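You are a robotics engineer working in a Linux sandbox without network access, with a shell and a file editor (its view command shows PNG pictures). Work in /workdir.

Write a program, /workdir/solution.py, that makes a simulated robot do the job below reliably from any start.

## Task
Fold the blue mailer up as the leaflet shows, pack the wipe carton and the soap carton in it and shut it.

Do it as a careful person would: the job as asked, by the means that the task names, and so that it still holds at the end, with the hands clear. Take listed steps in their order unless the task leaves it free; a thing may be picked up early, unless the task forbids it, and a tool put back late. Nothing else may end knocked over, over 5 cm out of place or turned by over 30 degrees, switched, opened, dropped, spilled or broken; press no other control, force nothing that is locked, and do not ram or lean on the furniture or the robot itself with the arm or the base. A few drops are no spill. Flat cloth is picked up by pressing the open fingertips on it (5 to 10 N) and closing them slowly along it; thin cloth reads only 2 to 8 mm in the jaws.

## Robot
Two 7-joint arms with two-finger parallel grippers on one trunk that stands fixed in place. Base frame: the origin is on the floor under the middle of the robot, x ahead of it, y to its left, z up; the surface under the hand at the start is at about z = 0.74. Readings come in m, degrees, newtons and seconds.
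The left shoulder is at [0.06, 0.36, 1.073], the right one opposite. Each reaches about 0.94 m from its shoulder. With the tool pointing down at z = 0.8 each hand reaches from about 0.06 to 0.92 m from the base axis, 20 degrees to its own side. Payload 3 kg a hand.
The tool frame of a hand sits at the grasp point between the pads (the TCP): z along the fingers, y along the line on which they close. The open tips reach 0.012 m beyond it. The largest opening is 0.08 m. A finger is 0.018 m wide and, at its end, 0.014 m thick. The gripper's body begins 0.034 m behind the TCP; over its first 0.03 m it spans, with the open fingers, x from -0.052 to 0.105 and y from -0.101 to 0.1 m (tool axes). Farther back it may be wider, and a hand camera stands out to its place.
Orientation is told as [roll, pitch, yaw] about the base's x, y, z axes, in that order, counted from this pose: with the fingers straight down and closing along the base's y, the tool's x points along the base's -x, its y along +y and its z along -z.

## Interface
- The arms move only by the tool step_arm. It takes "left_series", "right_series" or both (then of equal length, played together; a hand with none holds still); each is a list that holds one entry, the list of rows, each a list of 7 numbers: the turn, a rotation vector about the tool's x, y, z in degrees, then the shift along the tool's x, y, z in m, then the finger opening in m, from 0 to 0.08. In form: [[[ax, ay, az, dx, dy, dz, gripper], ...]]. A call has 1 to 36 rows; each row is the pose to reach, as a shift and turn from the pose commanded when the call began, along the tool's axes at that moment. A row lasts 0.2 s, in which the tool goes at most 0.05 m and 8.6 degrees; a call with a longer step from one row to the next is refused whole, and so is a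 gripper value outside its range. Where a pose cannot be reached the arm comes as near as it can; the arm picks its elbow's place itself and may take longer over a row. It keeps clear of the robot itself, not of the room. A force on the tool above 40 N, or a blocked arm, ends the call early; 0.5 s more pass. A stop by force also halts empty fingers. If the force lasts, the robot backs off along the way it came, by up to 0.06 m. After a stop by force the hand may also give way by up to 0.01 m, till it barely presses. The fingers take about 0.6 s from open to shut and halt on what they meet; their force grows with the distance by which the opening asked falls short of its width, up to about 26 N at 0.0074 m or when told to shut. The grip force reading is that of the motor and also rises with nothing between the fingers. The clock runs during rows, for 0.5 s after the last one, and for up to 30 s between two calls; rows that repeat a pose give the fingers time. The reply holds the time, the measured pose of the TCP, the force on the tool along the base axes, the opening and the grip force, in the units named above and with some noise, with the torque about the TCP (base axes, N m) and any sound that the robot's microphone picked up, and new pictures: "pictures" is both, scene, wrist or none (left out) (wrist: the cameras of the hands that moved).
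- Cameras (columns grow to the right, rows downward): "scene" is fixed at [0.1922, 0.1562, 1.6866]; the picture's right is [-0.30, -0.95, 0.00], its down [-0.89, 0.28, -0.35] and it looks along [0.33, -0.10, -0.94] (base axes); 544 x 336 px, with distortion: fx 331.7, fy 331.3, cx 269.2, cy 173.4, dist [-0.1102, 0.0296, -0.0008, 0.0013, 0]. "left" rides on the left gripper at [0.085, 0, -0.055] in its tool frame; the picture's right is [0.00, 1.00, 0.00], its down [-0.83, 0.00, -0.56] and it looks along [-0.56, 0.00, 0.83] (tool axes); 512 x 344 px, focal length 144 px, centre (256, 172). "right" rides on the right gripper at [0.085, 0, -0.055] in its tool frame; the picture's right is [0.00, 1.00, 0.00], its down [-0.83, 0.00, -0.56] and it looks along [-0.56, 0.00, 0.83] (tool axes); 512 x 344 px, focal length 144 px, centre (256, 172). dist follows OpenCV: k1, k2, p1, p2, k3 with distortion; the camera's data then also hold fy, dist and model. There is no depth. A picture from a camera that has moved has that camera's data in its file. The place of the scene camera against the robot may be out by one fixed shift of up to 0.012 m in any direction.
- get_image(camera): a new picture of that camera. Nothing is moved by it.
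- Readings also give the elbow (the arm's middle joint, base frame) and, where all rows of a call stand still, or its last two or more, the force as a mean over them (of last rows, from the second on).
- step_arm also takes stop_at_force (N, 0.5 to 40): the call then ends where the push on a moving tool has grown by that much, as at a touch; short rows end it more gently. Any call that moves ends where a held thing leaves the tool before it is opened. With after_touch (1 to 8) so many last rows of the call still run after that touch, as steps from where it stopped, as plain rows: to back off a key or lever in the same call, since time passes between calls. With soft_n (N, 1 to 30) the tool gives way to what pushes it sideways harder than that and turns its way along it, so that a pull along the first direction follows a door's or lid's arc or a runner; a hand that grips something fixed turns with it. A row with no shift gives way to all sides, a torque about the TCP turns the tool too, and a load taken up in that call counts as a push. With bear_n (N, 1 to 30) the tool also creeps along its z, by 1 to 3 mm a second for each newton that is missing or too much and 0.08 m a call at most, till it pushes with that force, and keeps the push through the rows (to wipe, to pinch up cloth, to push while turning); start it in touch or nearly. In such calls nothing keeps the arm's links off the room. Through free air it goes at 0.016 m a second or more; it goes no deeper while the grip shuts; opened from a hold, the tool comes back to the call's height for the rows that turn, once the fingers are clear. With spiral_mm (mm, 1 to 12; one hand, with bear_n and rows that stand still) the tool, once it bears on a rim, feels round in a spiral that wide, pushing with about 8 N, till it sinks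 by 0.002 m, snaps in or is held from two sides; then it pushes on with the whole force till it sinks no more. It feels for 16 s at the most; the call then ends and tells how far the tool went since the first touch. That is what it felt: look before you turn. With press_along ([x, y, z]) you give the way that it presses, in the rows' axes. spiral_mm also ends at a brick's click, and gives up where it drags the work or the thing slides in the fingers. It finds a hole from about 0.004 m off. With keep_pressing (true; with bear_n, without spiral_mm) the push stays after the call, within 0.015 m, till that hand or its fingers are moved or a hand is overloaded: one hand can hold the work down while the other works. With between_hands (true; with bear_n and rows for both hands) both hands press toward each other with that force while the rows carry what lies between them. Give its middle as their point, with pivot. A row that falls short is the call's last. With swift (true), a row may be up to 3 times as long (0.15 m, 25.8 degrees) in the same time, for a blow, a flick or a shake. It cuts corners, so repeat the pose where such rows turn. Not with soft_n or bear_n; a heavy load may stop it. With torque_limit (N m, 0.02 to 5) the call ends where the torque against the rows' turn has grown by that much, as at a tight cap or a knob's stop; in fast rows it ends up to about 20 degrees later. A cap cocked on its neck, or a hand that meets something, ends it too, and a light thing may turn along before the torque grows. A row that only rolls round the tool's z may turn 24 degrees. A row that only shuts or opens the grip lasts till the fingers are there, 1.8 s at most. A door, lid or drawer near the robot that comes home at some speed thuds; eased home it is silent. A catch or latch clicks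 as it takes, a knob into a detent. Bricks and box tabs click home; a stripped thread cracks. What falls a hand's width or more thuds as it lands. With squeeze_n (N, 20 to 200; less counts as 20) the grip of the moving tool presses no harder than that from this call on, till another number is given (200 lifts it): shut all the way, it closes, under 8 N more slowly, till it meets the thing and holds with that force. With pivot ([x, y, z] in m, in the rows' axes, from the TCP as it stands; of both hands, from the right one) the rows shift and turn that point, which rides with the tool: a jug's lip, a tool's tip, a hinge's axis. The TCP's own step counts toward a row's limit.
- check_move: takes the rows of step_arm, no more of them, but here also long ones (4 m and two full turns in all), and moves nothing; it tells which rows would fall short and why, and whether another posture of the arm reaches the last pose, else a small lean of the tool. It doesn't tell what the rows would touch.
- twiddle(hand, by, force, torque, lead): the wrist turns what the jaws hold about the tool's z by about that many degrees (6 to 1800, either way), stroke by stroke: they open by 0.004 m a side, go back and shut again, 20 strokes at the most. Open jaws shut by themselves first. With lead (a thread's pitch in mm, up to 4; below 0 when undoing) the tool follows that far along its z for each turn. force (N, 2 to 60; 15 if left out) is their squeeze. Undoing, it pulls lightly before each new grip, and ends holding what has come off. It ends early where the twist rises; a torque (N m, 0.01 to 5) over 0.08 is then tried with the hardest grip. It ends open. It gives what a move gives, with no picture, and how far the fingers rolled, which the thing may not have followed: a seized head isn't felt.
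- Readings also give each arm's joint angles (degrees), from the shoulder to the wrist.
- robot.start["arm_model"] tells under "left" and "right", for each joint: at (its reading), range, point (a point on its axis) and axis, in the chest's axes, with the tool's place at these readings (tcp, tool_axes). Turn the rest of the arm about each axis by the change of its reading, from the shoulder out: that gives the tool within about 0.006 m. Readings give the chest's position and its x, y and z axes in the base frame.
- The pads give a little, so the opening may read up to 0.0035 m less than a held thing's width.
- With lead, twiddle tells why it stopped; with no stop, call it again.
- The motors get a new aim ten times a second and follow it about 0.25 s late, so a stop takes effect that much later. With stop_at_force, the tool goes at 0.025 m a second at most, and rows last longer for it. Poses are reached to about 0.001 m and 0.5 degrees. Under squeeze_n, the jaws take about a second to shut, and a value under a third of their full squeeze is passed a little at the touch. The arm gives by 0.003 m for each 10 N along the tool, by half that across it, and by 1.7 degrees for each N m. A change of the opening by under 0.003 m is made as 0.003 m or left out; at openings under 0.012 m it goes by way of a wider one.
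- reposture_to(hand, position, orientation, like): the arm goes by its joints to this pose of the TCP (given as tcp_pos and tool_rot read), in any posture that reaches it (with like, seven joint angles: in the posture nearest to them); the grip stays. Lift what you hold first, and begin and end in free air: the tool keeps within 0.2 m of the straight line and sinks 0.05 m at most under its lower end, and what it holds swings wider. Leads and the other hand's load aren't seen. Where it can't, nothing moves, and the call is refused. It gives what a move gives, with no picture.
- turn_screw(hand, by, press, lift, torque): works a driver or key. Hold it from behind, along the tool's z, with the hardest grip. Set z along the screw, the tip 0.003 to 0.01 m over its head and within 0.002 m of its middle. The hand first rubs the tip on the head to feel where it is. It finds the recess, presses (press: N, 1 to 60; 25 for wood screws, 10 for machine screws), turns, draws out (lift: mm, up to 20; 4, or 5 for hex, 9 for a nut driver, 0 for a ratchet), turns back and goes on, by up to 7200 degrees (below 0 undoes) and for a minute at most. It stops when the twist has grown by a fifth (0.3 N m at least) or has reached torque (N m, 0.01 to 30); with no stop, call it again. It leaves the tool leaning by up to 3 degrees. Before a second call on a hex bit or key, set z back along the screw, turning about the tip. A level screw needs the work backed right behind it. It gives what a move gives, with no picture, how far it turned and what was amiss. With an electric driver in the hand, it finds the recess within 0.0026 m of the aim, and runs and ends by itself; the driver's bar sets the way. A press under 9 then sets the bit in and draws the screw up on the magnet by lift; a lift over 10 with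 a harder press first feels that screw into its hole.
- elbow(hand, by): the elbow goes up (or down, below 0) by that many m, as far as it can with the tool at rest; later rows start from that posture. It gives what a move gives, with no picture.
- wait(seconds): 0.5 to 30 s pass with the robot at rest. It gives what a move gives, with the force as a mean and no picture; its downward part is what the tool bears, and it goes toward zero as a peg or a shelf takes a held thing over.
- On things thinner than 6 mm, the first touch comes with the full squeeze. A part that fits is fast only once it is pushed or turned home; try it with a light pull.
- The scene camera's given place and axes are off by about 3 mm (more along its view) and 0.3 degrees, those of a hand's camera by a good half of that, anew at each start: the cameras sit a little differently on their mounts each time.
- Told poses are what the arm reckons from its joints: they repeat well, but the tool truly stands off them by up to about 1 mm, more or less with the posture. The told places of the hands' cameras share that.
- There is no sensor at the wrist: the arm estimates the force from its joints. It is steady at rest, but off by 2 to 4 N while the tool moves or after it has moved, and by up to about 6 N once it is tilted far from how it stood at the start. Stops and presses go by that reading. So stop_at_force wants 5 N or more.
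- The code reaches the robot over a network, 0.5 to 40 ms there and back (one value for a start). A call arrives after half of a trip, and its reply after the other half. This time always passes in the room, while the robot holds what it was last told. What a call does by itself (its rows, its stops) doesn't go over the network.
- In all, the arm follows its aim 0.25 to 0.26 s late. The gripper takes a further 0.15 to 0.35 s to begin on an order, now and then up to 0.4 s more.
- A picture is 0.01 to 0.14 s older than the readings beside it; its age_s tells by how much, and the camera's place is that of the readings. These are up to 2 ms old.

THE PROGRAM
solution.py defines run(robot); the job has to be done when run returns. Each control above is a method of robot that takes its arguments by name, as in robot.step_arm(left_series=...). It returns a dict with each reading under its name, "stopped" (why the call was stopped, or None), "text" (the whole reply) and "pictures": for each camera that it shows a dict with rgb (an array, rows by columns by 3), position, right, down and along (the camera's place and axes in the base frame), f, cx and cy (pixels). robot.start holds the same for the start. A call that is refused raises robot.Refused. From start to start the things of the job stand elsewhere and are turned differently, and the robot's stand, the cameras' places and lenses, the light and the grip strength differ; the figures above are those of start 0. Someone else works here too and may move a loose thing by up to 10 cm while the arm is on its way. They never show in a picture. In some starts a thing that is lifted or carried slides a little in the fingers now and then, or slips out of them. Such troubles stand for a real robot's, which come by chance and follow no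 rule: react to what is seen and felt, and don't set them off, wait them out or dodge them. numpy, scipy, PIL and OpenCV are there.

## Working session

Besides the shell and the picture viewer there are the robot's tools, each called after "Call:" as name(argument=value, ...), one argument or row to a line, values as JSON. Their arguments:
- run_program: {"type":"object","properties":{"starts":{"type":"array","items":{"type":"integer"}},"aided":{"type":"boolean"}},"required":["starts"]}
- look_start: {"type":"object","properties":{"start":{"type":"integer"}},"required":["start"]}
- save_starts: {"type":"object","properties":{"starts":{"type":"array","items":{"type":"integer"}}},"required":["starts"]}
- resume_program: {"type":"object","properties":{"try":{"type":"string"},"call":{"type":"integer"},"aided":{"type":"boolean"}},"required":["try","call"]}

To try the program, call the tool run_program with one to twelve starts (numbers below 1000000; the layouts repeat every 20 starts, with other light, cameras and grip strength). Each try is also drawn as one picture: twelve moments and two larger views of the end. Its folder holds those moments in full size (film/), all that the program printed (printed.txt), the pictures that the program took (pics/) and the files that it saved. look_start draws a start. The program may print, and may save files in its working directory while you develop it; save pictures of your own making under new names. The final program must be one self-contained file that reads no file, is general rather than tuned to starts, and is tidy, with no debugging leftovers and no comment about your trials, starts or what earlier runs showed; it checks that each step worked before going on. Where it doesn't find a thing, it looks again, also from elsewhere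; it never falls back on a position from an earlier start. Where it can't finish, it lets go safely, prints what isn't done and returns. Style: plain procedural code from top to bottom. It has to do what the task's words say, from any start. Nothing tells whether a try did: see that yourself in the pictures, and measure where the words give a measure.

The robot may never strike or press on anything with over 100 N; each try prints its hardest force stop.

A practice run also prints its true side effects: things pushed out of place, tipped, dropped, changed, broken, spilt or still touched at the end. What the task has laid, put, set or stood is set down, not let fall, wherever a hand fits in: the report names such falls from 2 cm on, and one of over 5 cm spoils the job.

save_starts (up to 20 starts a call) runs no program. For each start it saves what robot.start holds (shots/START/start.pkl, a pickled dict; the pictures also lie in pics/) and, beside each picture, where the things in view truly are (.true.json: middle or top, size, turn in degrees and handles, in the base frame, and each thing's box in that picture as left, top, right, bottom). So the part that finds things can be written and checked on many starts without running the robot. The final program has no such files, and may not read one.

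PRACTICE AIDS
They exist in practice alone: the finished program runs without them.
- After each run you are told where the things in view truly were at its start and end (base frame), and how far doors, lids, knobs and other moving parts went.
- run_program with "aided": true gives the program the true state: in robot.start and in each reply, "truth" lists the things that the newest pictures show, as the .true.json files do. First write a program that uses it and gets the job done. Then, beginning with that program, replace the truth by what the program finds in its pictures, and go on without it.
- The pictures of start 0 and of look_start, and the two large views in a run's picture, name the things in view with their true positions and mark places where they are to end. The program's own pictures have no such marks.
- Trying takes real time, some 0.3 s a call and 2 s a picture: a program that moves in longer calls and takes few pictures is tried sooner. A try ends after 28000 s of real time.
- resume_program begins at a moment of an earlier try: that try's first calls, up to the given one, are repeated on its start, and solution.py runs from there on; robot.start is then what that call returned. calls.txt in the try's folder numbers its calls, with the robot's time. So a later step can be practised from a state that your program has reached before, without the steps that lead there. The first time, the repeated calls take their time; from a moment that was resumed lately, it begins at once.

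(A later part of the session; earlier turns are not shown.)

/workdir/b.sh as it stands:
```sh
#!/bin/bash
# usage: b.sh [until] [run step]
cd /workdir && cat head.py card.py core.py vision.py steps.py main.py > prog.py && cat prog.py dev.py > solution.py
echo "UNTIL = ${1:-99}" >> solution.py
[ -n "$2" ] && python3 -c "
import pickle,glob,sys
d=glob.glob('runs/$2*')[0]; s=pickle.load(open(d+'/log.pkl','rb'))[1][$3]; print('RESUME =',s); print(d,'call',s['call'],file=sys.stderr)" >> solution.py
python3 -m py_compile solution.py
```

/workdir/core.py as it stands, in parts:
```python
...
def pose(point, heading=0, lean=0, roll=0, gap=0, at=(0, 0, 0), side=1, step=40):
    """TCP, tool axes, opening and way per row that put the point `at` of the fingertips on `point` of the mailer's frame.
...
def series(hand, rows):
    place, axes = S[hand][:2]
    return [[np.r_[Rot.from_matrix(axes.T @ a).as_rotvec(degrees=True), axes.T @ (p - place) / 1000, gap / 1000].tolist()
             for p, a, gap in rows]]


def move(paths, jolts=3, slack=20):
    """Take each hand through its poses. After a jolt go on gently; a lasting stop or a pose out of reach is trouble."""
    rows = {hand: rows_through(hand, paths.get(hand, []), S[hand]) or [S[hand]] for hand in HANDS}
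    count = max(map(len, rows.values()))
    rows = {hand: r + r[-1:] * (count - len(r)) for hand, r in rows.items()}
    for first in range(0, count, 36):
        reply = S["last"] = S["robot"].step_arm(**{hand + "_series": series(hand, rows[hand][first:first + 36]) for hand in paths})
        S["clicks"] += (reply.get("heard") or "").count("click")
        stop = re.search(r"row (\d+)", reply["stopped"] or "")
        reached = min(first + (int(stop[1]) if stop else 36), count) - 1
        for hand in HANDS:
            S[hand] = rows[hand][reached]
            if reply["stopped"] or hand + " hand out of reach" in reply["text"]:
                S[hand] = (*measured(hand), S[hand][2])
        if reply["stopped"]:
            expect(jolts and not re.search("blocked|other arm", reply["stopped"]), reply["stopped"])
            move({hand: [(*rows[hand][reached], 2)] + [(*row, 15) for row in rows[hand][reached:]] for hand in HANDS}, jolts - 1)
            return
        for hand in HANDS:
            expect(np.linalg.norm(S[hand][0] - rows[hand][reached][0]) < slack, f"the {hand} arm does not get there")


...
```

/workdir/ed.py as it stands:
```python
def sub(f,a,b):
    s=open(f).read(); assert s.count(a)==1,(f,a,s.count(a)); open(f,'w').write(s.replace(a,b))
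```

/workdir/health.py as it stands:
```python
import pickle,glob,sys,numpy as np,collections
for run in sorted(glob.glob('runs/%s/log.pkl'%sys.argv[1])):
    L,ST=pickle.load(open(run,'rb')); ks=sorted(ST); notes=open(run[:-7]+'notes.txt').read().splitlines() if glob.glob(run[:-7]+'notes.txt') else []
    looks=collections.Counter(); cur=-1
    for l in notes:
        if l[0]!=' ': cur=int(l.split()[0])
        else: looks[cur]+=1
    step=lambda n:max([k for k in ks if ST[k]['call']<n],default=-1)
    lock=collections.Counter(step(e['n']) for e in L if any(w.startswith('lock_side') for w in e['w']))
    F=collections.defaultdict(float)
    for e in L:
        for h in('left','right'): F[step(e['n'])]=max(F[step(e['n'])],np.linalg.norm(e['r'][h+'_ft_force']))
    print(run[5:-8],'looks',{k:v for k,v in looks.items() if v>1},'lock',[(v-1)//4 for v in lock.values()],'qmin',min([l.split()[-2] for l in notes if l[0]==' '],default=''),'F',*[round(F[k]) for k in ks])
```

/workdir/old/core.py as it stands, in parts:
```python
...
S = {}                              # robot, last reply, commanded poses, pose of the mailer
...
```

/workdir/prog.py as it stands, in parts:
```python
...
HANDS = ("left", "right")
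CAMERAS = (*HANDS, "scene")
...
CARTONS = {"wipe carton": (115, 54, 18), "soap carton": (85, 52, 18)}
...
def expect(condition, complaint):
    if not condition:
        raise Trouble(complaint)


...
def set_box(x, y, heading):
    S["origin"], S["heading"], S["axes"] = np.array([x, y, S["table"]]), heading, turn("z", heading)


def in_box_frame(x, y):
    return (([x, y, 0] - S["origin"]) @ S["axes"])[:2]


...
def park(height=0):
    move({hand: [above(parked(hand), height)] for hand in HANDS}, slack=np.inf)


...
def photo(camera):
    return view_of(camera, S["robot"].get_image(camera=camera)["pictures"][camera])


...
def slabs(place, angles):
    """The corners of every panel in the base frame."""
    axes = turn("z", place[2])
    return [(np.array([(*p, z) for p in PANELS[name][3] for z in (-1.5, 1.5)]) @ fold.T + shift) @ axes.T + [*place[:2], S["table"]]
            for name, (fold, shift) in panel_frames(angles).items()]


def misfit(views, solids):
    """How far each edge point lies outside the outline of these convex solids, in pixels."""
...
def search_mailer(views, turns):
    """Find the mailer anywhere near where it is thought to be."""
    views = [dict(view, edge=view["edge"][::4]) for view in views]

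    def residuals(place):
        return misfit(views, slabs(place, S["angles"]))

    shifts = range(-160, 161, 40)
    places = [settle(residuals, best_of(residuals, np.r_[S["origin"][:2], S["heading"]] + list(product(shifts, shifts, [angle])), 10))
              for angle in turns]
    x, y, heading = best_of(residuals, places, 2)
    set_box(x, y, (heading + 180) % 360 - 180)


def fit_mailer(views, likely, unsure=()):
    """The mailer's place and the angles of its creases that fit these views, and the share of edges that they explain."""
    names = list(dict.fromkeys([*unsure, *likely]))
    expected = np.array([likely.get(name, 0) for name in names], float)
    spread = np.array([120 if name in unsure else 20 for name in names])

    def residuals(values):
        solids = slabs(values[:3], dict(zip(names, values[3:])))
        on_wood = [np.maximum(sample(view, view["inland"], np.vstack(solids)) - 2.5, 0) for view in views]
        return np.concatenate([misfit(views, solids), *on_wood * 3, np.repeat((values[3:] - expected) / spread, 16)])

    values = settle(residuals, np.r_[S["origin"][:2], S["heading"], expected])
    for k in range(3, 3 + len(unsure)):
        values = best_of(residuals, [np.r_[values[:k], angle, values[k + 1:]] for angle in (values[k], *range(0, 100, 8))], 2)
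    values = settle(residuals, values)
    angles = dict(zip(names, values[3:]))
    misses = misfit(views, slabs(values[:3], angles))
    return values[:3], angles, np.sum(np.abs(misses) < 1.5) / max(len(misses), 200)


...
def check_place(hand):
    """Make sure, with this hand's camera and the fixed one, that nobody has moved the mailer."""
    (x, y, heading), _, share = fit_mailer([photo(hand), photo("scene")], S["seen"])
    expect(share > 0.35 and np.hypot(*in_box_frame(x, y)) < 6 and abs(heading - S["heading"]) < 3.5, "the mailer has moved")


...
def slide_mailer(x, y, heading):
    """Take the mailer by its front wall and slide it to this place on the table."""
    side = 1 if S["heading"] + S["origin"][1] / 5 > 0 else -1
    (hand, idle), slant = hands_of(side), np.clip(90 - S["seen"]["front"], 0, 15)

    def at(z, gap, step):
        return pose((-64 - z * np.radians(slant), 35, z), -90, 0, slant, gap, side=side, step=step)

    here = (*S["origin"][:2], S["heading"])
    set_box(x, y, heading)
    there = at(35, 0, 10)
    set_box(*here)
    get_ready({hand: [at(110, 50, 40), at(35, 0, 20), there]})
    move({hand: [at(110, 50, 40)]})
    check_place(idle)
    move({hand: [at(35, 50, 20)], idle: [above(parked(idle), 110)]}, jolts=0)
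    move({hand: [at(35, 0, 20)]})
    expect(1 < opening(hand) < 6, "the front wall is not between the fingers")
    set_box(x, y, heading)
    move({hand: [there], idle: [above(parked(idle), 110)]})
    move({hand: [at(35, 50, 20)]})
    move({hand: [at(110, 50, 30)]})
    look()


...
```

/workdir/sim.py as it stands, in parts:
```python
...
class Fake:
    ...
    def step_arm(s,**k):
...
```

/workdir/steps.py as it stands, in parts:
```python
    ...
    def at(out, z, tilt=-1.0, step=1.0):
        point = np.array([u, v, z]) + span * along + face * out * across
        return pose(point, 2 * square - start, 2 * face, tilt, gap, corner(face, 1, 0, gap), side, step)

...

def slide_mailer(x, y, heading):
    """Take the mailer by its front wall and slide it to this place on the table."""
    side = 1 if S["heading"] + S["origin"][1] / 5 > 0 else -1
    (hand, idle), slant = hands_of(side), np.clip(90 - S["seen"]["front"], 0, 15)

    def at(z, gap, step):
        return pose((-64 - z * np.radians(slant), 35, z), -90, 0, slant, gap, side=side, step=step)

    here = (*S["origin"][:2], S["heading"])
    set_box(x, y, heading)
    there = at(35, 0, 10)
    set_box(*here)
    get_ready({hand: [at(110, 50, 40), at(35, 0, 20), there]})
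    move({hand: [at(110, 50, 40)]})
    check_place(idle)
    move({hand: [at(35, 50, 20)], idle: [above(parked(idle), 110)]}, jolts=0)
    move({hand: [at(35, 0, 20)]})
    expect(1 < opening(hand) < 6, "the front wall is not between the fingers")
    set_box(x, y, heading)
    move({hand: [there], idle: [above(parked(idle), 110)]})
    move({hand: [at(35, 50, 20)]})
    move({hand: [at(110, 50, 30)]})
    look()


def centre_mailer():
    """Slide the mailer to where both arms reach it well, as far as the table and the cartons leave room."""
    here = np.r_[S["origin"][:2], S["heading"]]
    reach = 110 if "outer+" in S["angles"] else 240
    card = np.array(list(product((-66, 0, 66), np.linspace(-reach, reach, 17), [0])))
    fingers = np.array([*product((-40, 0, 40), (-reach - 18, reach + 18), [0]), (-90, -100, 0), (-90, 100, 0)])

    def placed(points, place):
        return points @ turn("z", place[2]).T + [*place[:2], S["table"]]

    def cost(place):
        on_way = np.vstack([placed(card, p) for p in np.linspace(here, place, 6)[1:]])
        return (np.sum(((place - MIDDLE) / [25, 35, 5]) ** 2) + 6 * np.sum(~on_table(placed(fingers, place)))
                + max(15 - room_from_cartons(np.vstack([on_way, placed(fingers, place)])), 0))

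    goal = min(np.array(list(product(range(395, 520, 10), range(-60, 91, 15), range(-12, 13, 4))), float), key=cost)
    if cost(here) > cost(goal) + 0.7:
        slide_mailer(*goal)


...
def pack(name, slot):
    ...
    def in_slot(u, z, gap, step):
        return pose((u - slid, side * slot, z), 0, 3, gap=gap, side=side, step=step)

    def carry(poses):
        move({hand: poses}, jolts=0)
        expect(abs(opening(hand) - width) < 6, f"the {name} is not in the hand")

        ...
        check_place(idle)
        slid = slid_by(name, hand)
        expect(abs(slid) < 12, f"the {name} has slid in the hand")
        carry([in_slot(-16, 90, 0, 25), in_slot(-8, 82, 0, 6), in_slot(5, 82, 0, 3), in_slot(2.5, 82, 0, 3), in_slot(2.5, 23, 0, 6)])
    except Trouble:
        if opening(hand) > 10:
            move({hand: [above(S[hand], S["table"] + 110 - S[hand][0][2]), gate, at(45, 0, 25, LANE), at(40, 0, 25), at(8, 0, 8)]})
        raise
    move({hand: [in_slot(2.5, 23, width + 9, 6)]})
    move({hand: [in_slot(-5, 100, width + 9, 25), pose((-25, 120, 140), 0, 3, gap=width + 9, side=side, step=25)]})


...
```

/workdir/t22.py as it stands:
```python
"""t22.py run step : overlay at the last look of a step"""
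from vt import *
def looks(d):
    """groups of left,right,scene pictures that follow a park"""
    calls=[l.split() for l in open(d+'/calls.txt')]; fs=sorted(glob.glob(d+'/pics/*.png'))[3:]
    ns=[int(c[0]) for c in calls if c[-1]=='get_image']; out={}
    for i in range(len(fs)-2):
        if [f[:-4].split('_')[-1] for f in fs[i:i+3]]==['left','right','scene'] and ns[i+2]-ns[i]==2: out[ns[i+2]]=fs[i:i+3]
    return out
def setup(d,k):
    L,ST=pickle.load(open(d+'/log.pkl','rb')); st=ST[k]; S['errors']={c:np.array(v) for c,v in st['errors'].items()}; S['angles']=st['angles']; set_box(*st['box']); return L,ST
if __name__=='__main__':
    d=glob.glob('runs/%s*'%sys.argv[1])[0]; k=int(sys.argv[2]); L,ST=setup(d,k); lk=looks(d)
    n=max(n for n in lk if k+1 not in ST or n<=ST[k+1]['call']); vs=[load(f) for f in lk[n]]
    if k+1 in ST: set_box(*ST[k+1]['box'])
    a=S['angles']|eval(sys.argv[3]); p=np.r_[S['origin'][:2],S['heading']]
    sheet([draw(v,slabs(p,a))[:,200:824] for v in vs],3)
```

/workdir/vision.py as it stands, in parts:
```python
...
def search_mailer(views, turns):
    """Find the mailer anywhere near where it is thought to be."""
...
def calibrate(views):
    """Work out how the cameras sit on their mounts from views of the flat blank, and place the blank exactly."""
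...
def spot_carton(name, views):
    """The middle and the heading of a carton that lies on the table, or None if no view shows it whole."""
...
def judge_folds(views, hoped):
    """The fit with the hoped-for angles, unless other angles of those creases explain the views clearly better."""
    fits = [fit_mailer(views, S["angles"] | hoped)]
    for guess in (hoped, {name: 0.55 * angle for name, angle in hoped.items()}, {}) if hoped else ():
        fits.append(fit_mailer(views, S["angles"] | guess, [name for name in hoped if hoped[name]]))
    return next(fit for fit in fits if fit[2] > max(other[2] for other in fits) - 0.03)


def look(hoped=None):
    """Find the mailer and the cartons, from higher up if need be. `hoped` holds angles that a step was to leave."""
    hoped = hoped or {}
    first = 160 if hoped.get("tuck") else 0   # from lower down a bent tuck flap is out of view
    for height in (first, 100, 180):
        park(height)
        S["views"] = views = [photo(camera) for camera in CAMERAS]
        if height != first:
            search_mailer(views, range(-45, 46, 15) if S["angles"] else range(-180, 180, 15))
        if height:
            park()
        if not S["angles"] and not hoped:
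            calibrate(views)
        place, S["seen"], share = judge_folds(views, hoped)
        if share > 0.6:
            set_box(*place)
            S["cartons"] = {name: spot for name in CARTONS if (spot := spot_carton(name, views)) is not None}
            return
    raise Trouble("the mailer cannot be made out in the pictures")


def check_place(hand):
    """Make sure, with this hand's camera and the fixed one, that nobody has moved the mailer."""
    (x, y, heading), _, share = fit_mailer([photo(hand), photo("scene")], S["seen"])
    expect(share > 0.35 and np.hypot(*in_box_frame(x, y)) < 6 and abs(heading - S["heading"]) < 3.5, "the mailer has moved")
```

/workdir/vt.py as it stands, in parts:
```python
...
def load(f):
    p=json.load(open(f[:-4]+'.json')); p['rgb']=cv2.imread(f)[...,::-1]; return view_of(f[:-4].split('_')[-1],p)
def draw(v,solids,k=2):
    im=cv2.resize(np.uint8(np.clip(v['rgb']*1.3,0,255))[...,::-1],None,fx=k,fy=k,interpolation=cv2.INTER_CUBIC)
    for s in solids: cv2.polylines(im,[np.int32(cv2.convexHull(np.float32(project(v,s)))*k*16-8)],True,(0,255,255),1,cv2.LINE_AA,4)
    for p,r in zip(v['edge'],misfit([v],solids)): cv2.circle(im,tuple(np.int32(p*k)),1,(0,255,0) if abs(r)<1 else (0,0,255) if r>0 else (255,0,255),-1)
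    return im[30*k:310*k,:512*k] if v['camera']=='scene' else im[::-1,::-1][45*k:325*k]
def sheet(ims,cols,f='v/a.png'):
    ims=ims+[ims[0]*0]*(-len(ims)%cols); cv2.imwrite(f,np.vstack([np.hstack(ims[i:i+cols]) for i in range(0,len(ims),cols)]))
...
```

Call:
resume_program(
  try="065_start272",
  call=250,
  aided=true,
)

```text
start 272: the program ran to its end; ended at 1190 s after 678 calls; force stops 0; side effects: none; picture: runs/068_start272/film.png
truly, at the start (base frame, m): blue mailer middle [0.441, 0.17, 0.741], turned -128.0 degrees; wipe carton middle [0.703, 0.28, 0.749], turned 122.0 degrees; blue mailer inside top [0.444, 0.167, 0.743], turned -128.0 degrees; soap carton middle [0.67, -0.184, 0.749], turned 168.0 degrees; blue mailer left front ear middle [0.446, 0.329, 0.741], turned to -0.0 degrees (shut 90.0, open 0.0); blue mailer left outer wall middle [0.524, 0.276, 0.741], turned to 0.0 degrees (shut 90.0, open 0.0); blue mailer left wall top middle [0.545, 0.303, 0.741], turned to 0.0 degrees (shut 90.0, open 0.0); blue mailer left inner wall middle [0.567, 0.33, 0.741], turned to 0.0 degrees (shut 90.0, open 0.0); blue mailer front wall middle [0.366, 0.228, 0.741], turned to 0.0 degrees (shut 90.0, open 0.0); blue mailer left back ear middle [0.594, 0.213, 0.741], turned to 0.0 degrees (shut 90.0, open 0.0); blue mailer back wall middle [0.516, 0.111, 0.741], turned to -0.0 degrees (shut 90.0, open 0.0); yellow t-shirt middle [0.571, 0.499, 0.772], its own corners (two of the hem, then the upper outer ends) [[0.492, 0.495, 0.741], [0.564, 0.503, 0.741], [0.62, 0.401, 0.741], [0.516, 0.576, 0.741]], the middle of its top edge [0.655, 0.477, 0.745], 20% lying open; blue mailer tuck flap middle [0.661, -0.003, 0.741], turned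 to -0.0 degrees (shut 90.0, open 0.0); blue mailer right lid wing middle [0.519, -0.039, 0.741], turned to 0.0 degrees (shut 90.0, open 0.0); blue mailer right front ear middle [0.287, 0.127, 0.741], turned to -0.0 degrees (shut 90.0, open 0.0); blue mailer left lid wing middle [0.662, 0.143, 0.741], turned to 0.0 degrees (shut 90.0, open 0.0)
truly, at the end (base frame, m): blue mailer middle [0.458, 0.026, 0.741], turned -92.0 degrees; wipe carton middle [0.455, 0.059, 0.752], turned 179.0 degrees; blue mailer inside top [0.462, 0.026, 0.743], turned -92.0 degrees; soap carton middle [0.67, -0.184, 0.749], turned 168.0 degrees; blue mailer front wall middle [0.394, 0.028, 0.773], turned to 90.2 degrees (shut 90.0, open 0.0); blue mailer left wall top middle [0.462, 0.126, 0.805], turned to 87.6 degrees (shut 90.0, open 0.0); blue mailer left inner wall middle [0.462, 0.122, 0.774], turned to 91.7 degrees (shut 90.0, open 0.0); blue mailer left outer wall middle [0.462, 0.129, 0.773], turned to 89.6 degrees (shut 90.0, open 0.0); blue mailer back wall middle [0.522, 0.023, 0.773], turned to 90.0 degrees (shut 90.0, open 0.0); blue mailer left lid wing middle [0.522, 0.139, 0.868], turned to 0.7 degrees (shut 90.0, open 0.0); blue mailer lid middle [0.518, 0.024, 0.867], turned to 3.6 degrees (shut 90.0, open 0.0); blue mailer right front ear middle [0.419, -0.073, 0.772], turned to 89.6 degrees (shut 90.0, open 0.0); blue mailer right inner wall middle [0.455, -0.071, 0.774], turned to 96.3 degrees (shut 90.0, open 0.0); blue mailer right wall top middle [0.455, -0.074, 0.805], turned to 83.0 degrees (shut 90.0, open 0.0); blue mailer right outer wall middle [0.454, -0.078, 0.773], turned to 89.6 degrees (shut 90.0, open 0.0); blue mailer tuck flap middle [0.513, 0.024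, 0.957], turned to 0.1 degrees (shut 90.0, open 0.0)
truly, parts that move: blue mailer left front ear turns from 90 (shut) to 0 (open) degrees: -0 at the start, -0 to -0 on the way, -0 at the end; blue mailer left outer wall turns from 90 (shut) to 0 (open) degrees: 0 at the start, 0 to 89.6 on the way, 89.6 at the end; blue mailer left wall top turns from 90 (shut) to 0 (open) degrees: 0 at the start, 0 to 89.9 on the way, 87.6 at the end; blue mailer left inner wall turns from 90 (shut) to 0 (open) degrees: 0 at the start, 0 to 91.7 on the way, 91.7 at the end; blue mailer front wall turns from 90 (shut) to 0 (open) degrees: 0 at the start, 0 to 91 on the way, 90.2 at the end; blue mailer left back ear turns from 90 (shut) to 0 (open) degrees: 0 at the start, 0 to 0 on the way, 0 at the end; blue mailer back wall turns from 90 (shut) to 0 (open) degrees: -0 at the start, -0 to 90.1 on the way, 90 at the end; blue mailer tuck flap turns from 90 (shut) to 0 (open) degrees: -0 at the start, -0 to 0.2 on the way, 0.1 at the end
lean 10

lean 0
z37.3:2.4/6 + z37.3:2.7/5 + z37.4:2.7/5 + z37.4:2.7/5 + z41.6:2.7/6 + z41.4:2.4/6 + + z41.5:2.7/5 + + + z41.3:2.7/6 + 
lean 18
lid 3.6 3.6
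```

```bash
cd /workdir && python3 - <<'E'
from ed import sub
sub('steps.py','35, z), -90, 0, slant, gap, side=side, step=step)','35, z), -90, 10, slant, gap, side=side, step=step)')
sub('steps.py','"""Take the mailer by its front wall and slide it to this place on the table."""','"""Slide the mailer by its front wall to this place on the table. The hand leans, so that the wall\'s edge cannot catch in its pads."""')
s=open('steps.py').read(); a=s.index('def slide_mailer'); b=s.index('def centre_mailer')
s=s[:a]+s[a:b].replace('at(35,','at(40,')+s[b:]; open('steps.py','w').write(s)
sub('core.py','def move(paths, jolts=3, slack=20):','def move(paths, jolts=3, slack=20, **options):')
sub('core.py','''        reply = S["last"] = S["robot"].step_arm(**{hand + "_series": series(hand, rows[hand][first:first + 36]) for hand in paths})
''','''        orders = {hand + "_series": series(hand, rows[hand][first:first + 36]) for hand in paths}
        reply = S["last"] = S["robot"].step_arm(**orders, **options)
''')
sub('steps.py','''        move({hand: poses}, jolts=0)
''','''        move({hand: poses}, jolts=0, squeeze_n=24)   # a hard grip crushes a carton
''')
sub('steps.py','''    move({hand: [in_slot(2.5, 23, width + 9, 6)]})
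    move({hand: [in_slot(-5, 100, width + 9, 25), pose((-25, 120, 140), 0, 3, gap=width + 9, side=side, step=25)]})
''','''    move({hand: [in_slot(2.5, 23, width + 9, 6)]})
    move({hand: [in_slot(-5, 100, width + 9, 25), pose((-25, 120, 140), 0, 3, gap=width + 9, side=side, step=25)]}, squeeze_n=200)
''')
E
./b.sh; python3 lg.py 065_start267 252 323 box soap | cut -c1-150; cat t23.py
```

```text
253 get_ready:279 R-20,-250,310 e-0.4,0.2,0.0 F-1,-1,-3 w79.5 box -0,0,1 0 t0 soap 182,-228,9 6 t0 
254 get_ready:280 box -0,0,1 0 t0 soap 182,-228,9 6 t0 
255 get_ready:282 R-20,-250,160 e0.2,0.0,0.0 F-2,0,2 w79.5 box -0,0,1 0 t0 soap 182,-228,9 6 t0 
256 pack:923 R176,-276,130 e0.0,0.0,-0.5 F-1,1,-1 w79.5 box -0,0,1 0 t0 soap 182,-228,9 6 t0 
257 pack:925 R176,-227,110 e-0.3,-0.1,-0.4 F-1,1,-1 w79.5 box -0,0,1 0 t0 soap 182,-228,9 6 t0 
259 pack:925 R177,-228,60 e0.4,0.5,0.0 F-3,-0,1 w79.5 box -0,0,1 0 t0 soap 182,-228,9 6 t0 
261 pack:925 R175,-228,32 e-0.4,0.1,0.4 F-2,-0,0 w79.5 box -0,0,1 0 t0 soap 138,-198,9 8 t0 
263 pack:925 R129,-198,32 e-0.3,0.5,-0.3 F-2,0,-1 w79.5 box -0,0,1 0 t0 soap 138,-198,9 8 t0 
265 pack:930 R130,-200,6 e0.2,0.4,0.0 F-2,-1,-0 w79.5 box -0,0,1 0 t0 soap 138,-198,9 8 t0 
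266 carry:918 R130,-200,6 e0.2,0.3,0.2 F-2,-1,-0 w51.6 box -0,0,1 0 t0 soap 138,-199,9 8 t0 
269 carry:918 R-28,-276,90 e-0.3,-0.8,-0.1 F-1,1,-1 w51.6 box -0,0,1 0 t0 soap -20,-276,93 0 t3 
272 pack:941 R130,-201,8 e-0.5,-0.3,0.4 F-0,-0,-0 w51.6 box -0,0,1 0 t0 soap 138,-200,11 8 t0 
273 get_clear:205 L-29,250,160 e0.0,0.0,0.0 F1,-1,2 w80.1 R130,-201,8 e0.0,-0.1,0.0 F-0,-0,0 w71.7 box -0,0,1 0 t0 soap 138,-200,9 8 t0 
274 get_clear:208 L-20,250,280 e0.3,0.3,0.4 F1,-0,-1 w80.1 box -0,0,1 0 t0 soap 138,-200,9 8 t0 
275 get_clear:208 R-21,-249,280 e-0.6,0.7,0.3 F-0,1,-2 w79.5 box -0,0,1 0 t0 soap 138,-200,9 8 t0 
276 park:200 L-20,251,160 e0.3,0.7,-0.1 F0,1,-0 w80.1 R-20,-250,161 e-0.2,0.5,0.5 F-2,2,-0 w79.5 box -0,0,1 0 t0 soap 138,-200,9 8 t0 
280 pack:923 R132,-276,130 e0.3,-0.2,0.2 F-1,-0,1 w79.5 box 0,-1,1 0 t0 soap 139,-200,9 8 t0 
281 pack:925 R131,-200,110 e0.1,-0.2,0.0 F-1,-0,-0 w79.5 box 0,-1,1 0 t0 soap 139,-200,9 8 t0 
283 pack:925 R131,-201,60 e0.0,0.0,0.2 F-2,-1,2 w79.5 box 0,-1,1 0 t0 soap 139,-200,9 8 t0 
285 pack:925 R131,-201,32 e0.1,0.6,0.3 F-2,-1,-1 w79.5 box 0,-1,1 0 t0 soap 139,-200,9 8 t0 
287 pack:930 R131,-202,6 e-0.1,0.1,0.1 F0,0,-0 w79.5 box 0,-1,1 0 t0 soap 139,-200,9 8 t0 
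288 carry:918 R131,-202,6 e0.0,-0.0,0.2 F0,0,-0 w51.6 box 0,-1,1 0 t0 soap 139,-200,9 8 t0 
291 carry:918 R-29,-275,90 e-1.2,-0.1,-0.1 F-2,0,-2 w51.6 box 0,-1,1 0 t0 soap -21,-276,93 0 t3 
294 pack:941 R131,-201,8 e-0.1,0.3,0.3 F0,1,-0 w51.6 box 0,-1,1 0 t0 soap 139,-200,11 8 t0 
295 get_clear:205 L-19,250,160 e0.1,0.0,0.0 F0,0,-0 w80.1 R131,-201,8 e0.1,0.0,-0.1 F0,1,0 w71.7 box 0,-1,1 0 t0 soap 139,-200,9 8 t0 
296 get_clear:208 L-20,250,279 e-0.1,0.4,-0.6 F1,1,-0 w80.1 box 0,-1,1 0 t0 soap 139,-200,9 8 t0 
297 get_clear:208 R-20,-251,280 e-0.4,-0.6,0.3 F-0,-0,1 w79.5 box 0,-1,1 0 t0 soap 139,-200,9 8 t0 
298 park:200 L-21,250,161 e-0.5,0.0,0.5 F1,0,1 w80.1 R-20,-249,161 e-0.1,0.6,0.5 F-2,-1,-0 w79.5 box 0,-1,1 0 t0 soap 139,-200,9 8 t0 
302 pack:923 R131,-276,130 e-0.5,-0.3,0.3 F-2,1,1 w79.5 box -0,-0,1 0 t0 soap 139,-200,9 8 t0 
303 pack:925 R132,-199,110 e-0.2,-0.1,0.1 F-1,-1,1 w79.5 box -0,-0,1 0 t0 soap 139,-200,9 8 t0 
305 pack:925 R131,-201,60 e-0.3,0.3,-0.1 F-1,1,0 w79.5 box -0,-0,1 0 t0 soap 139,-200,9 8 t0 
307 pack:925 R131,-201,33 e0.4,-0.1,0.6 F-2,-1,-0 w79.5 box -0,-0,1 0 t0 soap 139,-200,9 8 t0 
309 pack:930 R130,-201,7 e-0.3,0.4,0.7 F-1,0,2 w79.5 box -0,-0,1 0 t0 soap 139,-200,9 8 t0 
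310 carry:918 R130,-201,6 e-0.5,0.3,0.3 F-1,-0,2 w51.6 box -0,-0,1 0 t0 soap 139,-200,9 8 t0 
313 carry:918 R-28,-275,90 e-0.0,0.1,0.4 F-2,-0,-1 w51.6 box -0,-0,1 0 t0 soap -20,-275,94 0 t3 
317 carry:918 R2,-34,23 e0.0,0.5,0.2 F0,0,-1 w51.6 box -0,-0,1 0 t0 soap 9,-33,27 0 t3 
318 pack:943 R2,-34,23 e0.4,0.1,0.1 F0,1,-0 w60.6 box -0,-0,1 0 t0 soap 10,-34,12 0 t0 
319 pack:944 R-25,-120,140 e0.3,-0.4,0.1 F-1,0,-1 w60.6 box -0,-0,1 0 t0 soap 10,-34,12 0 t0 
320 park:200 L-20,250,160 e0.3,0.4,0.2 F3,1,1 w80.1 R-20,-250,161 e-0.3,0.5,0.7 F-3,-1,0 w79.8 box -0,-0,1 0 t0 soap 10,-34,12 0 t0 
"""positive and negative test of the step checks on stored pictures"""
import os; os.environ['OMP_NUM_THREADS']=os.environ['OPENBLAS_NUM_THREADS']='1'
from t22 import *
import collections, multiprocessing
G={}; exec(open('prog.py').read(),G); STEPS=G['STEPS']
def work(d):
    cv2.setNumThreads(1)
    L,ST=pickle.load(open(d+'/log.pkl','rb')); lk=looks(d); out=[]
    for k in ST:
        hoped,least=STEPS[k][3:]
        if not hoped or (len(sys.argv)>2 and k not in eval(sys.argv[2])): continue
        for kind,n in (('after',max(n for n in lk if k+1 not in ST or n<=ST[k+1]['call'])),('before',max(n for n in lk if n<=ST[k]['call']))):
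            setup(d,k)
            if kind=='after' and k+1 in ST: set_box(*ST[k+1]['box'])
            _,a,q=judge_folds([load(f) for f in lk[n]],hoped)
            for name in least:
                if name in a: out.append(((k,name,least[name],kind),a[name],d[5:8]+d[14:]))
    return out
R=collections.defaultdict(list)
for o in multiprocessing.Pool(2).map(work,sorted(glob.glob('runs/'+sys.argv[1]))):
    for k,v,d in o: R[k].append((round(v),d))
for k in sorted(R): v=sorted(R[k]); print(k,v[:2] if k[3]=='after' else v[-2:],'med',v[len(v)//2][0])
```

```bash
cd /workdir && cat > t24.py <<'E'
"""check_place on stored pictures"""
import os; os.environ['OMP_NUM_THREADS']=os.environ['OPENBLAS_NUM_THREADS']='1'
from t22 import *
import collections, multiprocessing
def checks(d):
    calls=[l.split() for l in open(d+'/calls.txt')]; fs=sorted(glob.glob(d+'/pics/*.png'))[3:]
    ns=[int(c[0]) for c in calls if c[-1]=='get_image']; lk=looks(d)
    return {ns[i]:fs[i-1:i+1] for i in range(1,len(fs)) if 'scene' in fs[i] and ns[i]-ns[i-1]==1 and ns[i] not in lk}
def prep(d,n,L,ST,cache={}):
    k=max(k for k in ST if ST[k]['call']<=n); setup(d,k); e=next(e for e in L if e['n']>n)
    set_box(*e['o'][:2],np.degrees(np.arctan2(e['a'][1,0],e['a'][0,0]))); lk=looks(d); m=max(m for m in lk if m<n)
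    if (d,m) not in cache: cache[d,m]=fit_mailer([load(f) for f in lk[m]],S['angles'])[1]
    S['seen']=cache[d,m]; return k,[e for e in L if e['n']<n][-1]
def work(d):
    cv2.setNumThreads(1); L,ST=pickle.load(open(d+'/log.pkl','rb')); out=[]
    for n,fs in checks(d).items():
        k,e=prep(d,n,L,ST); vs=[load(f) for f in fs]; (x,y,h),a,q=fit_mailer(vs,S['seen']); t=e['tr']['blue mailer']
        out.append((d[5:8]+d[14:],n,k,np.hypot(*in_box_frame(x,y)),h-S['heading'],q,np.hypot(*in_box_frame(*1000*np.array(t['centre'][:2]))),[len(v['edge']) for v in vs]))
    return out
if __name__=='__main__':
    R=sum(multiprocessing.Pool(2).map(work,sorted(glob.glob('runs/'+sys.argv[1]))),[]); print(len(R))
    for r in R:
        if r[3]>3.5 or abs(r[4])>2 or r[5]<0.6 or r[6]>4: print('%s n%d k%d d%.1f h%.1f q%.2f true %.1f %s'%r)
E
time python3 t24.py '06[45]*'
```

```text
436
065266 n346 k12 d4.6 h0.3 q0.80 true 1.1 [178, 397]
065267 n271 k9 d6.6 h4.5 q0.55 true 0.2 [239, 119]
065267 n293 k9 d9.1 h5.9 q0.60 true 0.7 [259, 118]
065276 n281 k8 d3.8 h-0.2 q0.81 true 1.1 [212, 389]
065276 n375 k11 d0.4 h-0.3 q0.81 true 5.2 [235, 375]
real	2m49.815s
user	5m24.439s
sys	0m1.512s
```

```bash
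cd /workdir && cat > t25.py <<'E'
from t24 import *
d=glob.glob('runs/%s*'%sys.argv[1])[0]; L,ST=pickle.load(open(d+'/log.pkl','rb')); ims=[]
for n in map(int,sys.argv[2:]):
    prep(d,n,L,ST); vs=[load(f) for f in checks(d)[n]]; p,a,q=fit_mailer(vs,S['seen']); p0=np.r_[S['origin'][:2],S['heading']]
    m=misfit(vs,slabs(p0,S['seen'])); print(n,p-p0,q,np.mean(np.abs(m)<1.5),{k:round(a[k]-S['seen'][k]) for k in a})
    ims+=[draw(v,slabs(p,a))[:,150:900] for v in vs]
sheet(ims,2)
E
python3 t25.py 065_start267 271 315
```

```text
271 [ 6.4 -1.9  4.5] 0.547486033519553 0.7541899441340782 {'front': -3, 'front ear+': -7, 'front ear-': 0, 'back': 12, 'lid': -25, 'tuck': -1, 'back ear+': 9, 'back ear-': 0, 'outer-': -1, 'top-': 0, 'inner-': 0, 'outer+': -3, 'top+': 0, 'inner+': 0}
315 [0.3 0.2 0.3] 0.8489425981873112 0.8489425981873112 {'front': 0, 'front ear+': 0, 'front ear-': 0, 'back': 0, 'lid': 0, 'tuck': 0, 'back ear+': 0, 'back ear-': 0, 'outer-': 1, 'top-': 0, 'inner-': 0, 'outer+': 1, 'top+': 0, 'inner+': 0}
```

View /workdir/v/a.png

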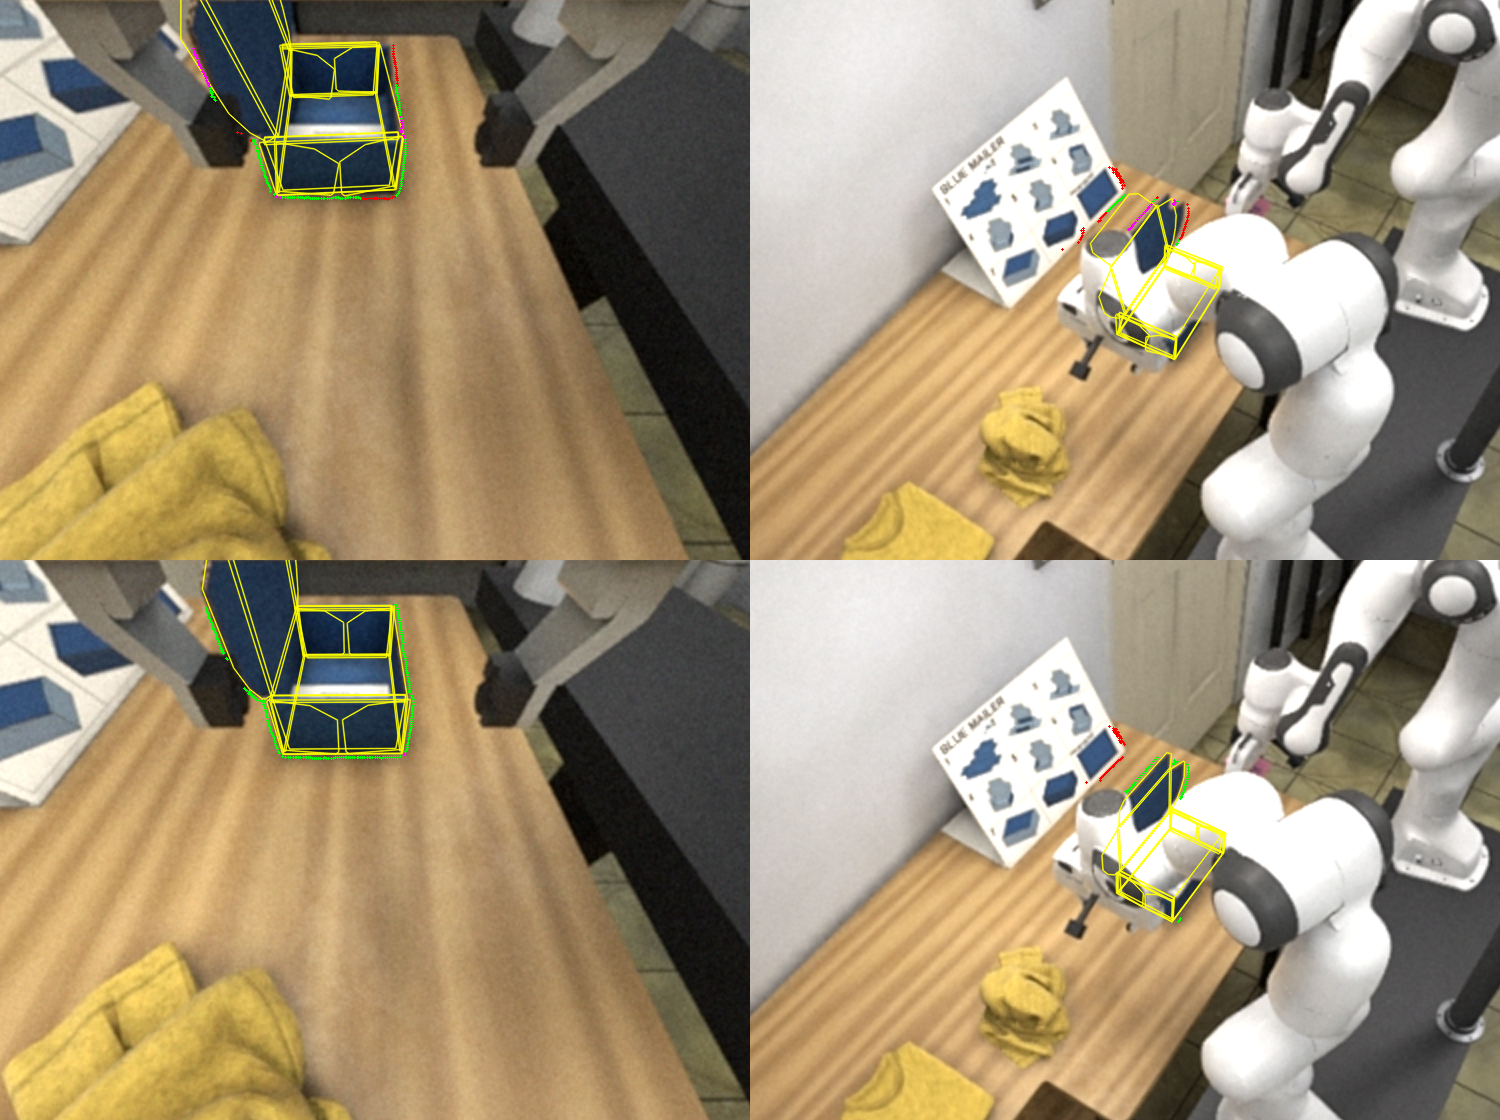

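```bash
cd /workdir && python3 - <<'E'
from ed import sub
sub('vision.py','''def fit_mailer(views, likely, unsure=()):''','''def explained(views, place, angles):
    """The share of the edges in these views that a mailer with this place and these angles accounts for."""
    misses = misfit(views, slabs(place, angles))
    return np.sum(np.abs(misses) < 1.5) / max(len(misses), 200)


def fit_mailer(views, likely, unsure=()):''')
sub('vision.py','''    misses = misfit(views, slabs(values[:3], angles))
    return values[:3], angles, np.sum(np.abs(misses) < 1.5) / max(len(misses), 200)
''','''    return values[:3], angles, explained(views, values[:3], angles)
''')
sub('vision.py','''    (x, y, heading), _, share = fit_mailer([photo(hand), photo("scene")], S["seen"])
    expect(share > 0.35 and np.hypot(*in_box_frame(x, y)) < 6 and abs(heading - S["heading"]) < 3.5, "the mailer has moved")
''','''    views = [photo(hand), photo("scene")]
    (x, y, heading), _, share = fit_mailer(views, S["seen"])
    near = share > 0.35 and np.hypot(*in_box_frame(x, y)) < 6 and abs(heading - S["heading"]) < 3.5
    expect(near or explained(views, box_place(), S["seen"]) > max(share, 0.55), "the mailer has moved")
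''')
for f in ('vision.py','steps.py'):
    s=open(f).read(); print(s.count('np.r_[S["origin"][:2], S["heading"]]'), s.count('S["origin"][:2], S["heading"]'))
    s=s.replace('np.r_[S["origin"][:2], S["heading"]]','box_place()').replace('(*S["origin"][:2], S["heading"])','box_place()').replace('np.r_[S["origin"][:2], S["heading"], ','np.r_[box_place(), ')
    open(f,'w').write(s)
sub('card.py','''def in_box_frame''','''def box_place():
    return np.r_[S["origin"][:2], S["heading"]]


def in_box_frame''')
E
./b.sh; grep -n 'box_place\|S\["origin"\]\[:2\]' prog.py; for d in runs/065*; do echo $d; grep -A3 'bend tuck' $d/notes.txt | grep tf; grep -c . $d/notes.txt; grep Trying $d/printed.txt | cut -c1-150; done
```

```text
1 3
1 2
79:def box_place():
80:    return np.r_[S["origin"][:2], S["heading"]]
388:    places = [settle(residuals, best_of(residuals, box_place() + list(product(shifts, shifts, [angle])), 10))
411:    values = settle(residuals, np.r_[box_place(), expected])
427:    values = settle(residuals, np.r_[box_place(), np.zeros(18)])
529:    expect(near or explained(views, box_place(), S["seen"]) > max(share, 0.55), "the mailer has moved")
653:    here = box_place()
672:    here = box_place()
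runs/065_start241
   298 [450  -6  -1] e [-0.6 -0.2  0.3] tf 90/91 q0.95 c2
31
Trying to raise the front wall: it found no way there; nothing moved
runs/065_start260
   345 [448   0   0] e [ 3.   1.2 -0.3] tf 89/91 q0.81 c2
33
runs/065_start262
24
Trying to pack the wipe carton: the wipe carton is not in the hand
Trying to pack the wipe carton: the wipe carton is not in the hand
Trying to pack the wipe carton: the wipe carton is not in the hand
Trying to pack the wipe carton: the wipe carton is not in the hand
runs/065_start263
   329 [446   0   0] e [ 1.5  1.1 -0.2] tf 90/91 q0.91 c2
32
runs/065_start265
   336 [448   1   0] e [2.6 0.1 0.5] tf 90/91 q0.91 c2
33
runs/065_start266
   323 [449   1   0] e [3.7 0.6 0.2] tf 90/91 q0.87 c2
32
runs/065_start267
   344 [457 -13   0] e [ 0.3  0.1 -0.3] tf 90/91 q0.98 c2
32
slid -1.0 Trying to pack the soap carton: the mailer has moved
Trying to pack the soap carton: the mailer has moved
runs/065_start270
   329 [456  13  -1] e [0.3 0.5 0.1] tf 86/88 q0.92 c2
32
runs/065_start271
   317 [447   1   0] e [ 0.1  0.1 -0. ] tf 91/91 q0.97 c2
31
runs/065_start272
21
Trying to pack the soap carton: the mailer cannot be made out in the pictures
runs/065_start274
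   283 [457   1  -1] e [0.9 1.3 0.3] tf 93/91 q0.87 c2
30
runs/065_start276
   372 [461   9   0] e [5.2 0.5 0.2] tf 90/91 q0.88 c2
36
Trying to pack the wipe carton: stopped in row 7 (left hand): the held thing left the tool; the commanded pose is now the measured one
```

```bash
cd /workdir && python3 - <<'E'
s=open('vision.py').read(); a=s.index('def look('); b=s.index('def check_place')
s=s[:a]+'''def look(hoped=None):
    """Find the mailer and the cartons, from higher up if need be. `hoped` holds angles that a step was to leave."""
    hoped, known = hoped or {}, box_place()
    first = 160 if hoped.get("tuck") else 0   # from lower down a bent tuck flap is out of view
    for height in (first, 100, 180):
        park(height)
        S["views"] = views = [photo(camera) for camera in CAMERAS]
        if height != first:
            search_mailer(views, range(-45, 46, 15) if S["angles"] else range(-180, 180, 15))
        if not S["angles"] and not hoped:
            calibrate(views)
        place, S["seen"], share = judge_folds(views, hoped)
        set_box(*place if share > 0.4 else known)
        if share > 0.6:
            break
    expect(share > 0.6, "the mailer cannot be made out in the pictures")
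    if height:
        park()
        views += [photo(hand) for hand in HANDS]
        place, S["seen"], _ = fit_mailer(views, S["seen"])
        set_box(*place)
    S["cartons"] = {name: spot for name in CARTONS if (spot := spot_carton(name, views)) is not None}


'''+s[b:]
open('vision.py','w').write(s)
E
./b.sh; cat runs/065_start276/notes.txt | cut -c1-110; cat runs/065_start276/printed.txt | cut -c1-160; python3 health.py '065*'
```

```text
   4 [417 -26  -7] e [-1.2  2.   0.1] q0.95 c2
0 raise front wall @4 t9
   31 [418 -28  -7] e [-0.1  0.5 -0.3] fw 28/28 q0.95 c2
1 crease front wall @31 t60
   53 [419 -28  -7] e [-0.1  0.2  0.2] fw 86/83 lfe -5/-6 rfe -5/-6 q0.94 c2
2 raise back wall @53 t114
   82 [418 -28  -6] e [-0.   0.1 -0.5] bw 2/4 l -2/0 tf -2/-2 q0.89 c2
   108 [417 -28  -6] e [ 0.   0.1 -0.2] bw 44/43 l -0/1 tf -0/-1 q0.94 c2
3 crease back wall @108 t229
   120 [445   1   0] e [ 0.9  0.6 -0. ] q0.95 c2
   136 [444   1   0] e [ 0.3  0.6 -0.1] bw 76/76 q0.94 c2
4 fold left ears @136 t279
   157 [445   0   0] e [ 0.2  0.2 -0.3] lfe 84/83 lbe 87/82 q0.95 c2
5 fold right ears @157 t330
   175 [445   0   0] e [ 0.2 -0.7  0. ] rfe 85/82 rbe 91/83 q0.96 c2
6 roll right wall @175 t375
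   212 [448   8   0] e [ 0.1 -0.8  0.5] row 90/90 rwt 90/90 riw 90/90 fw 90/88 bw 90/89 q0.95 c2
7 roll left wall @212 t455
   224 [445   1   0] e [ 0.4 -0.   0.3] q0.91 c2
   255 [447  -4   1] e [ 1.  -0.4 -0.3] low 88/90 lwt 91/89 liw 90/90 q0.85 c2
8 pack wipe carton @255 t536
   267 [449 -48   1] e [0.7 0.8 0. ] q0.86 c2
   289 [449 -49   1] e [ 0.9  0.3 -0.1] q0.86 c2
   311 [457 -48   0] e [1.1 0.2 0.2] q0.85 c1
9 pack soap carton @311 t604
   323 [457   8   0] e [ 1.1 -0.3  0.3] q0.86 c1
   348 [457   8   0] e [1.1 0.1 0.3] q0.85 c2
10 bend tuck flap @348 t651
   372 [461   9   0] e [5.2 0.5 0.2] tf 90/91 q0.88 c2
11 bend left wing @372 t715
   386 [457   8   0] e [ 0.1  0.3 -0.1] llw 93/92 q0.85 c2
12 bend right wing @386 t757
   406 [458   8   0] e [0.6 0.2 0. ] rlw 97/91 q0.84 c2
13 shut lid @406 t814
   424 [439   8   1] e [ 0.7  0.4 -0.4] l 75/76 q0.81 c0
   442 [439   9   1] e [ 0.5  1.  -0.2] l 90/91 q0.89 c0
 !282 stopped in row 7 (left hand): the held thing left the tool
Trying to pack the wipe carton: stopped in row 7 (left hand): the held thing left the tool; the commanded pose is now the measured one
slid -0.5 slid 2.0 The mailer is folded, packed and shut.
lid 90.9 90.9
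065_start241 looks {0: 2, 3: 2} lock [1, 2] qmin q0.88 F 22 23 19 22 18 19 20 27 3 3 23 25 22 9
065_start260 looks {3: 2, 7: 2, 9: 2, 10: 2} lock [1, 1] qmin q0.81 F 16 21 26 21 18 19 21 21 3 3 24 25 20 9
065_start262 looks {3: 2, 7: 2, 8: 4} lock [1, 1] qmin q0.90 F 21 23 20 24 17 14 20 19 4
065_start263 looks {3: 2, 8: 2, 10: 2} lock [2, 1] qmin q0.86 F 25 26 24 25 17 18 20 23 2 3 20 21 24 9
065_start265 looks {2: 2, 3: 2, 9: 2, 10: 2} lock [1, 1] qmin q0.90 F 22 21 24 18 20 16 19 21 3 3 28 27 23 11
065_start266 looks {3: 2, 9: 2, 10: 2} lock [1, 1] qmin q0.82 F 17 20 25 22 17 16 21 22 5 4 21 23 21 9
065_start267 looks {3: 2, 9: 3} lock [1, 1] qmin q0.87 F 21 24 22 22 16 16 21 24 3 4 21 22 23 9
065_start270 looks {2: 2, 3: 2, 4: 2} lock [1, 1] qmin q0.89 F 22 21 20 25 16 14 21 21 3 4 19 20 23 8
065_start271 looks {2: 2, 3: 2} lock [1, 1] qmin q0.93 F 21 18 21 22 18 17 22 22 4 4 22 24 25 10
065_start272 looks {3: 2} lock [1, 2] qmin q0.86 F 18 20 18 23 18 19 23 29 2 4
065_start274 looks {3: 2} lock [1, 1] qmin q0.82 F 21 20 21 24 17 16 21 23 2 3 23 21 26 10
065_start276 looks {2: 2, 3: 2, 7: 2, 8: 3, 9: 2, 13: 2} lock [1, 1] qmin q0.81 F 22 20 23 21 20 17 21 19 4 3 22 23 23 10
```

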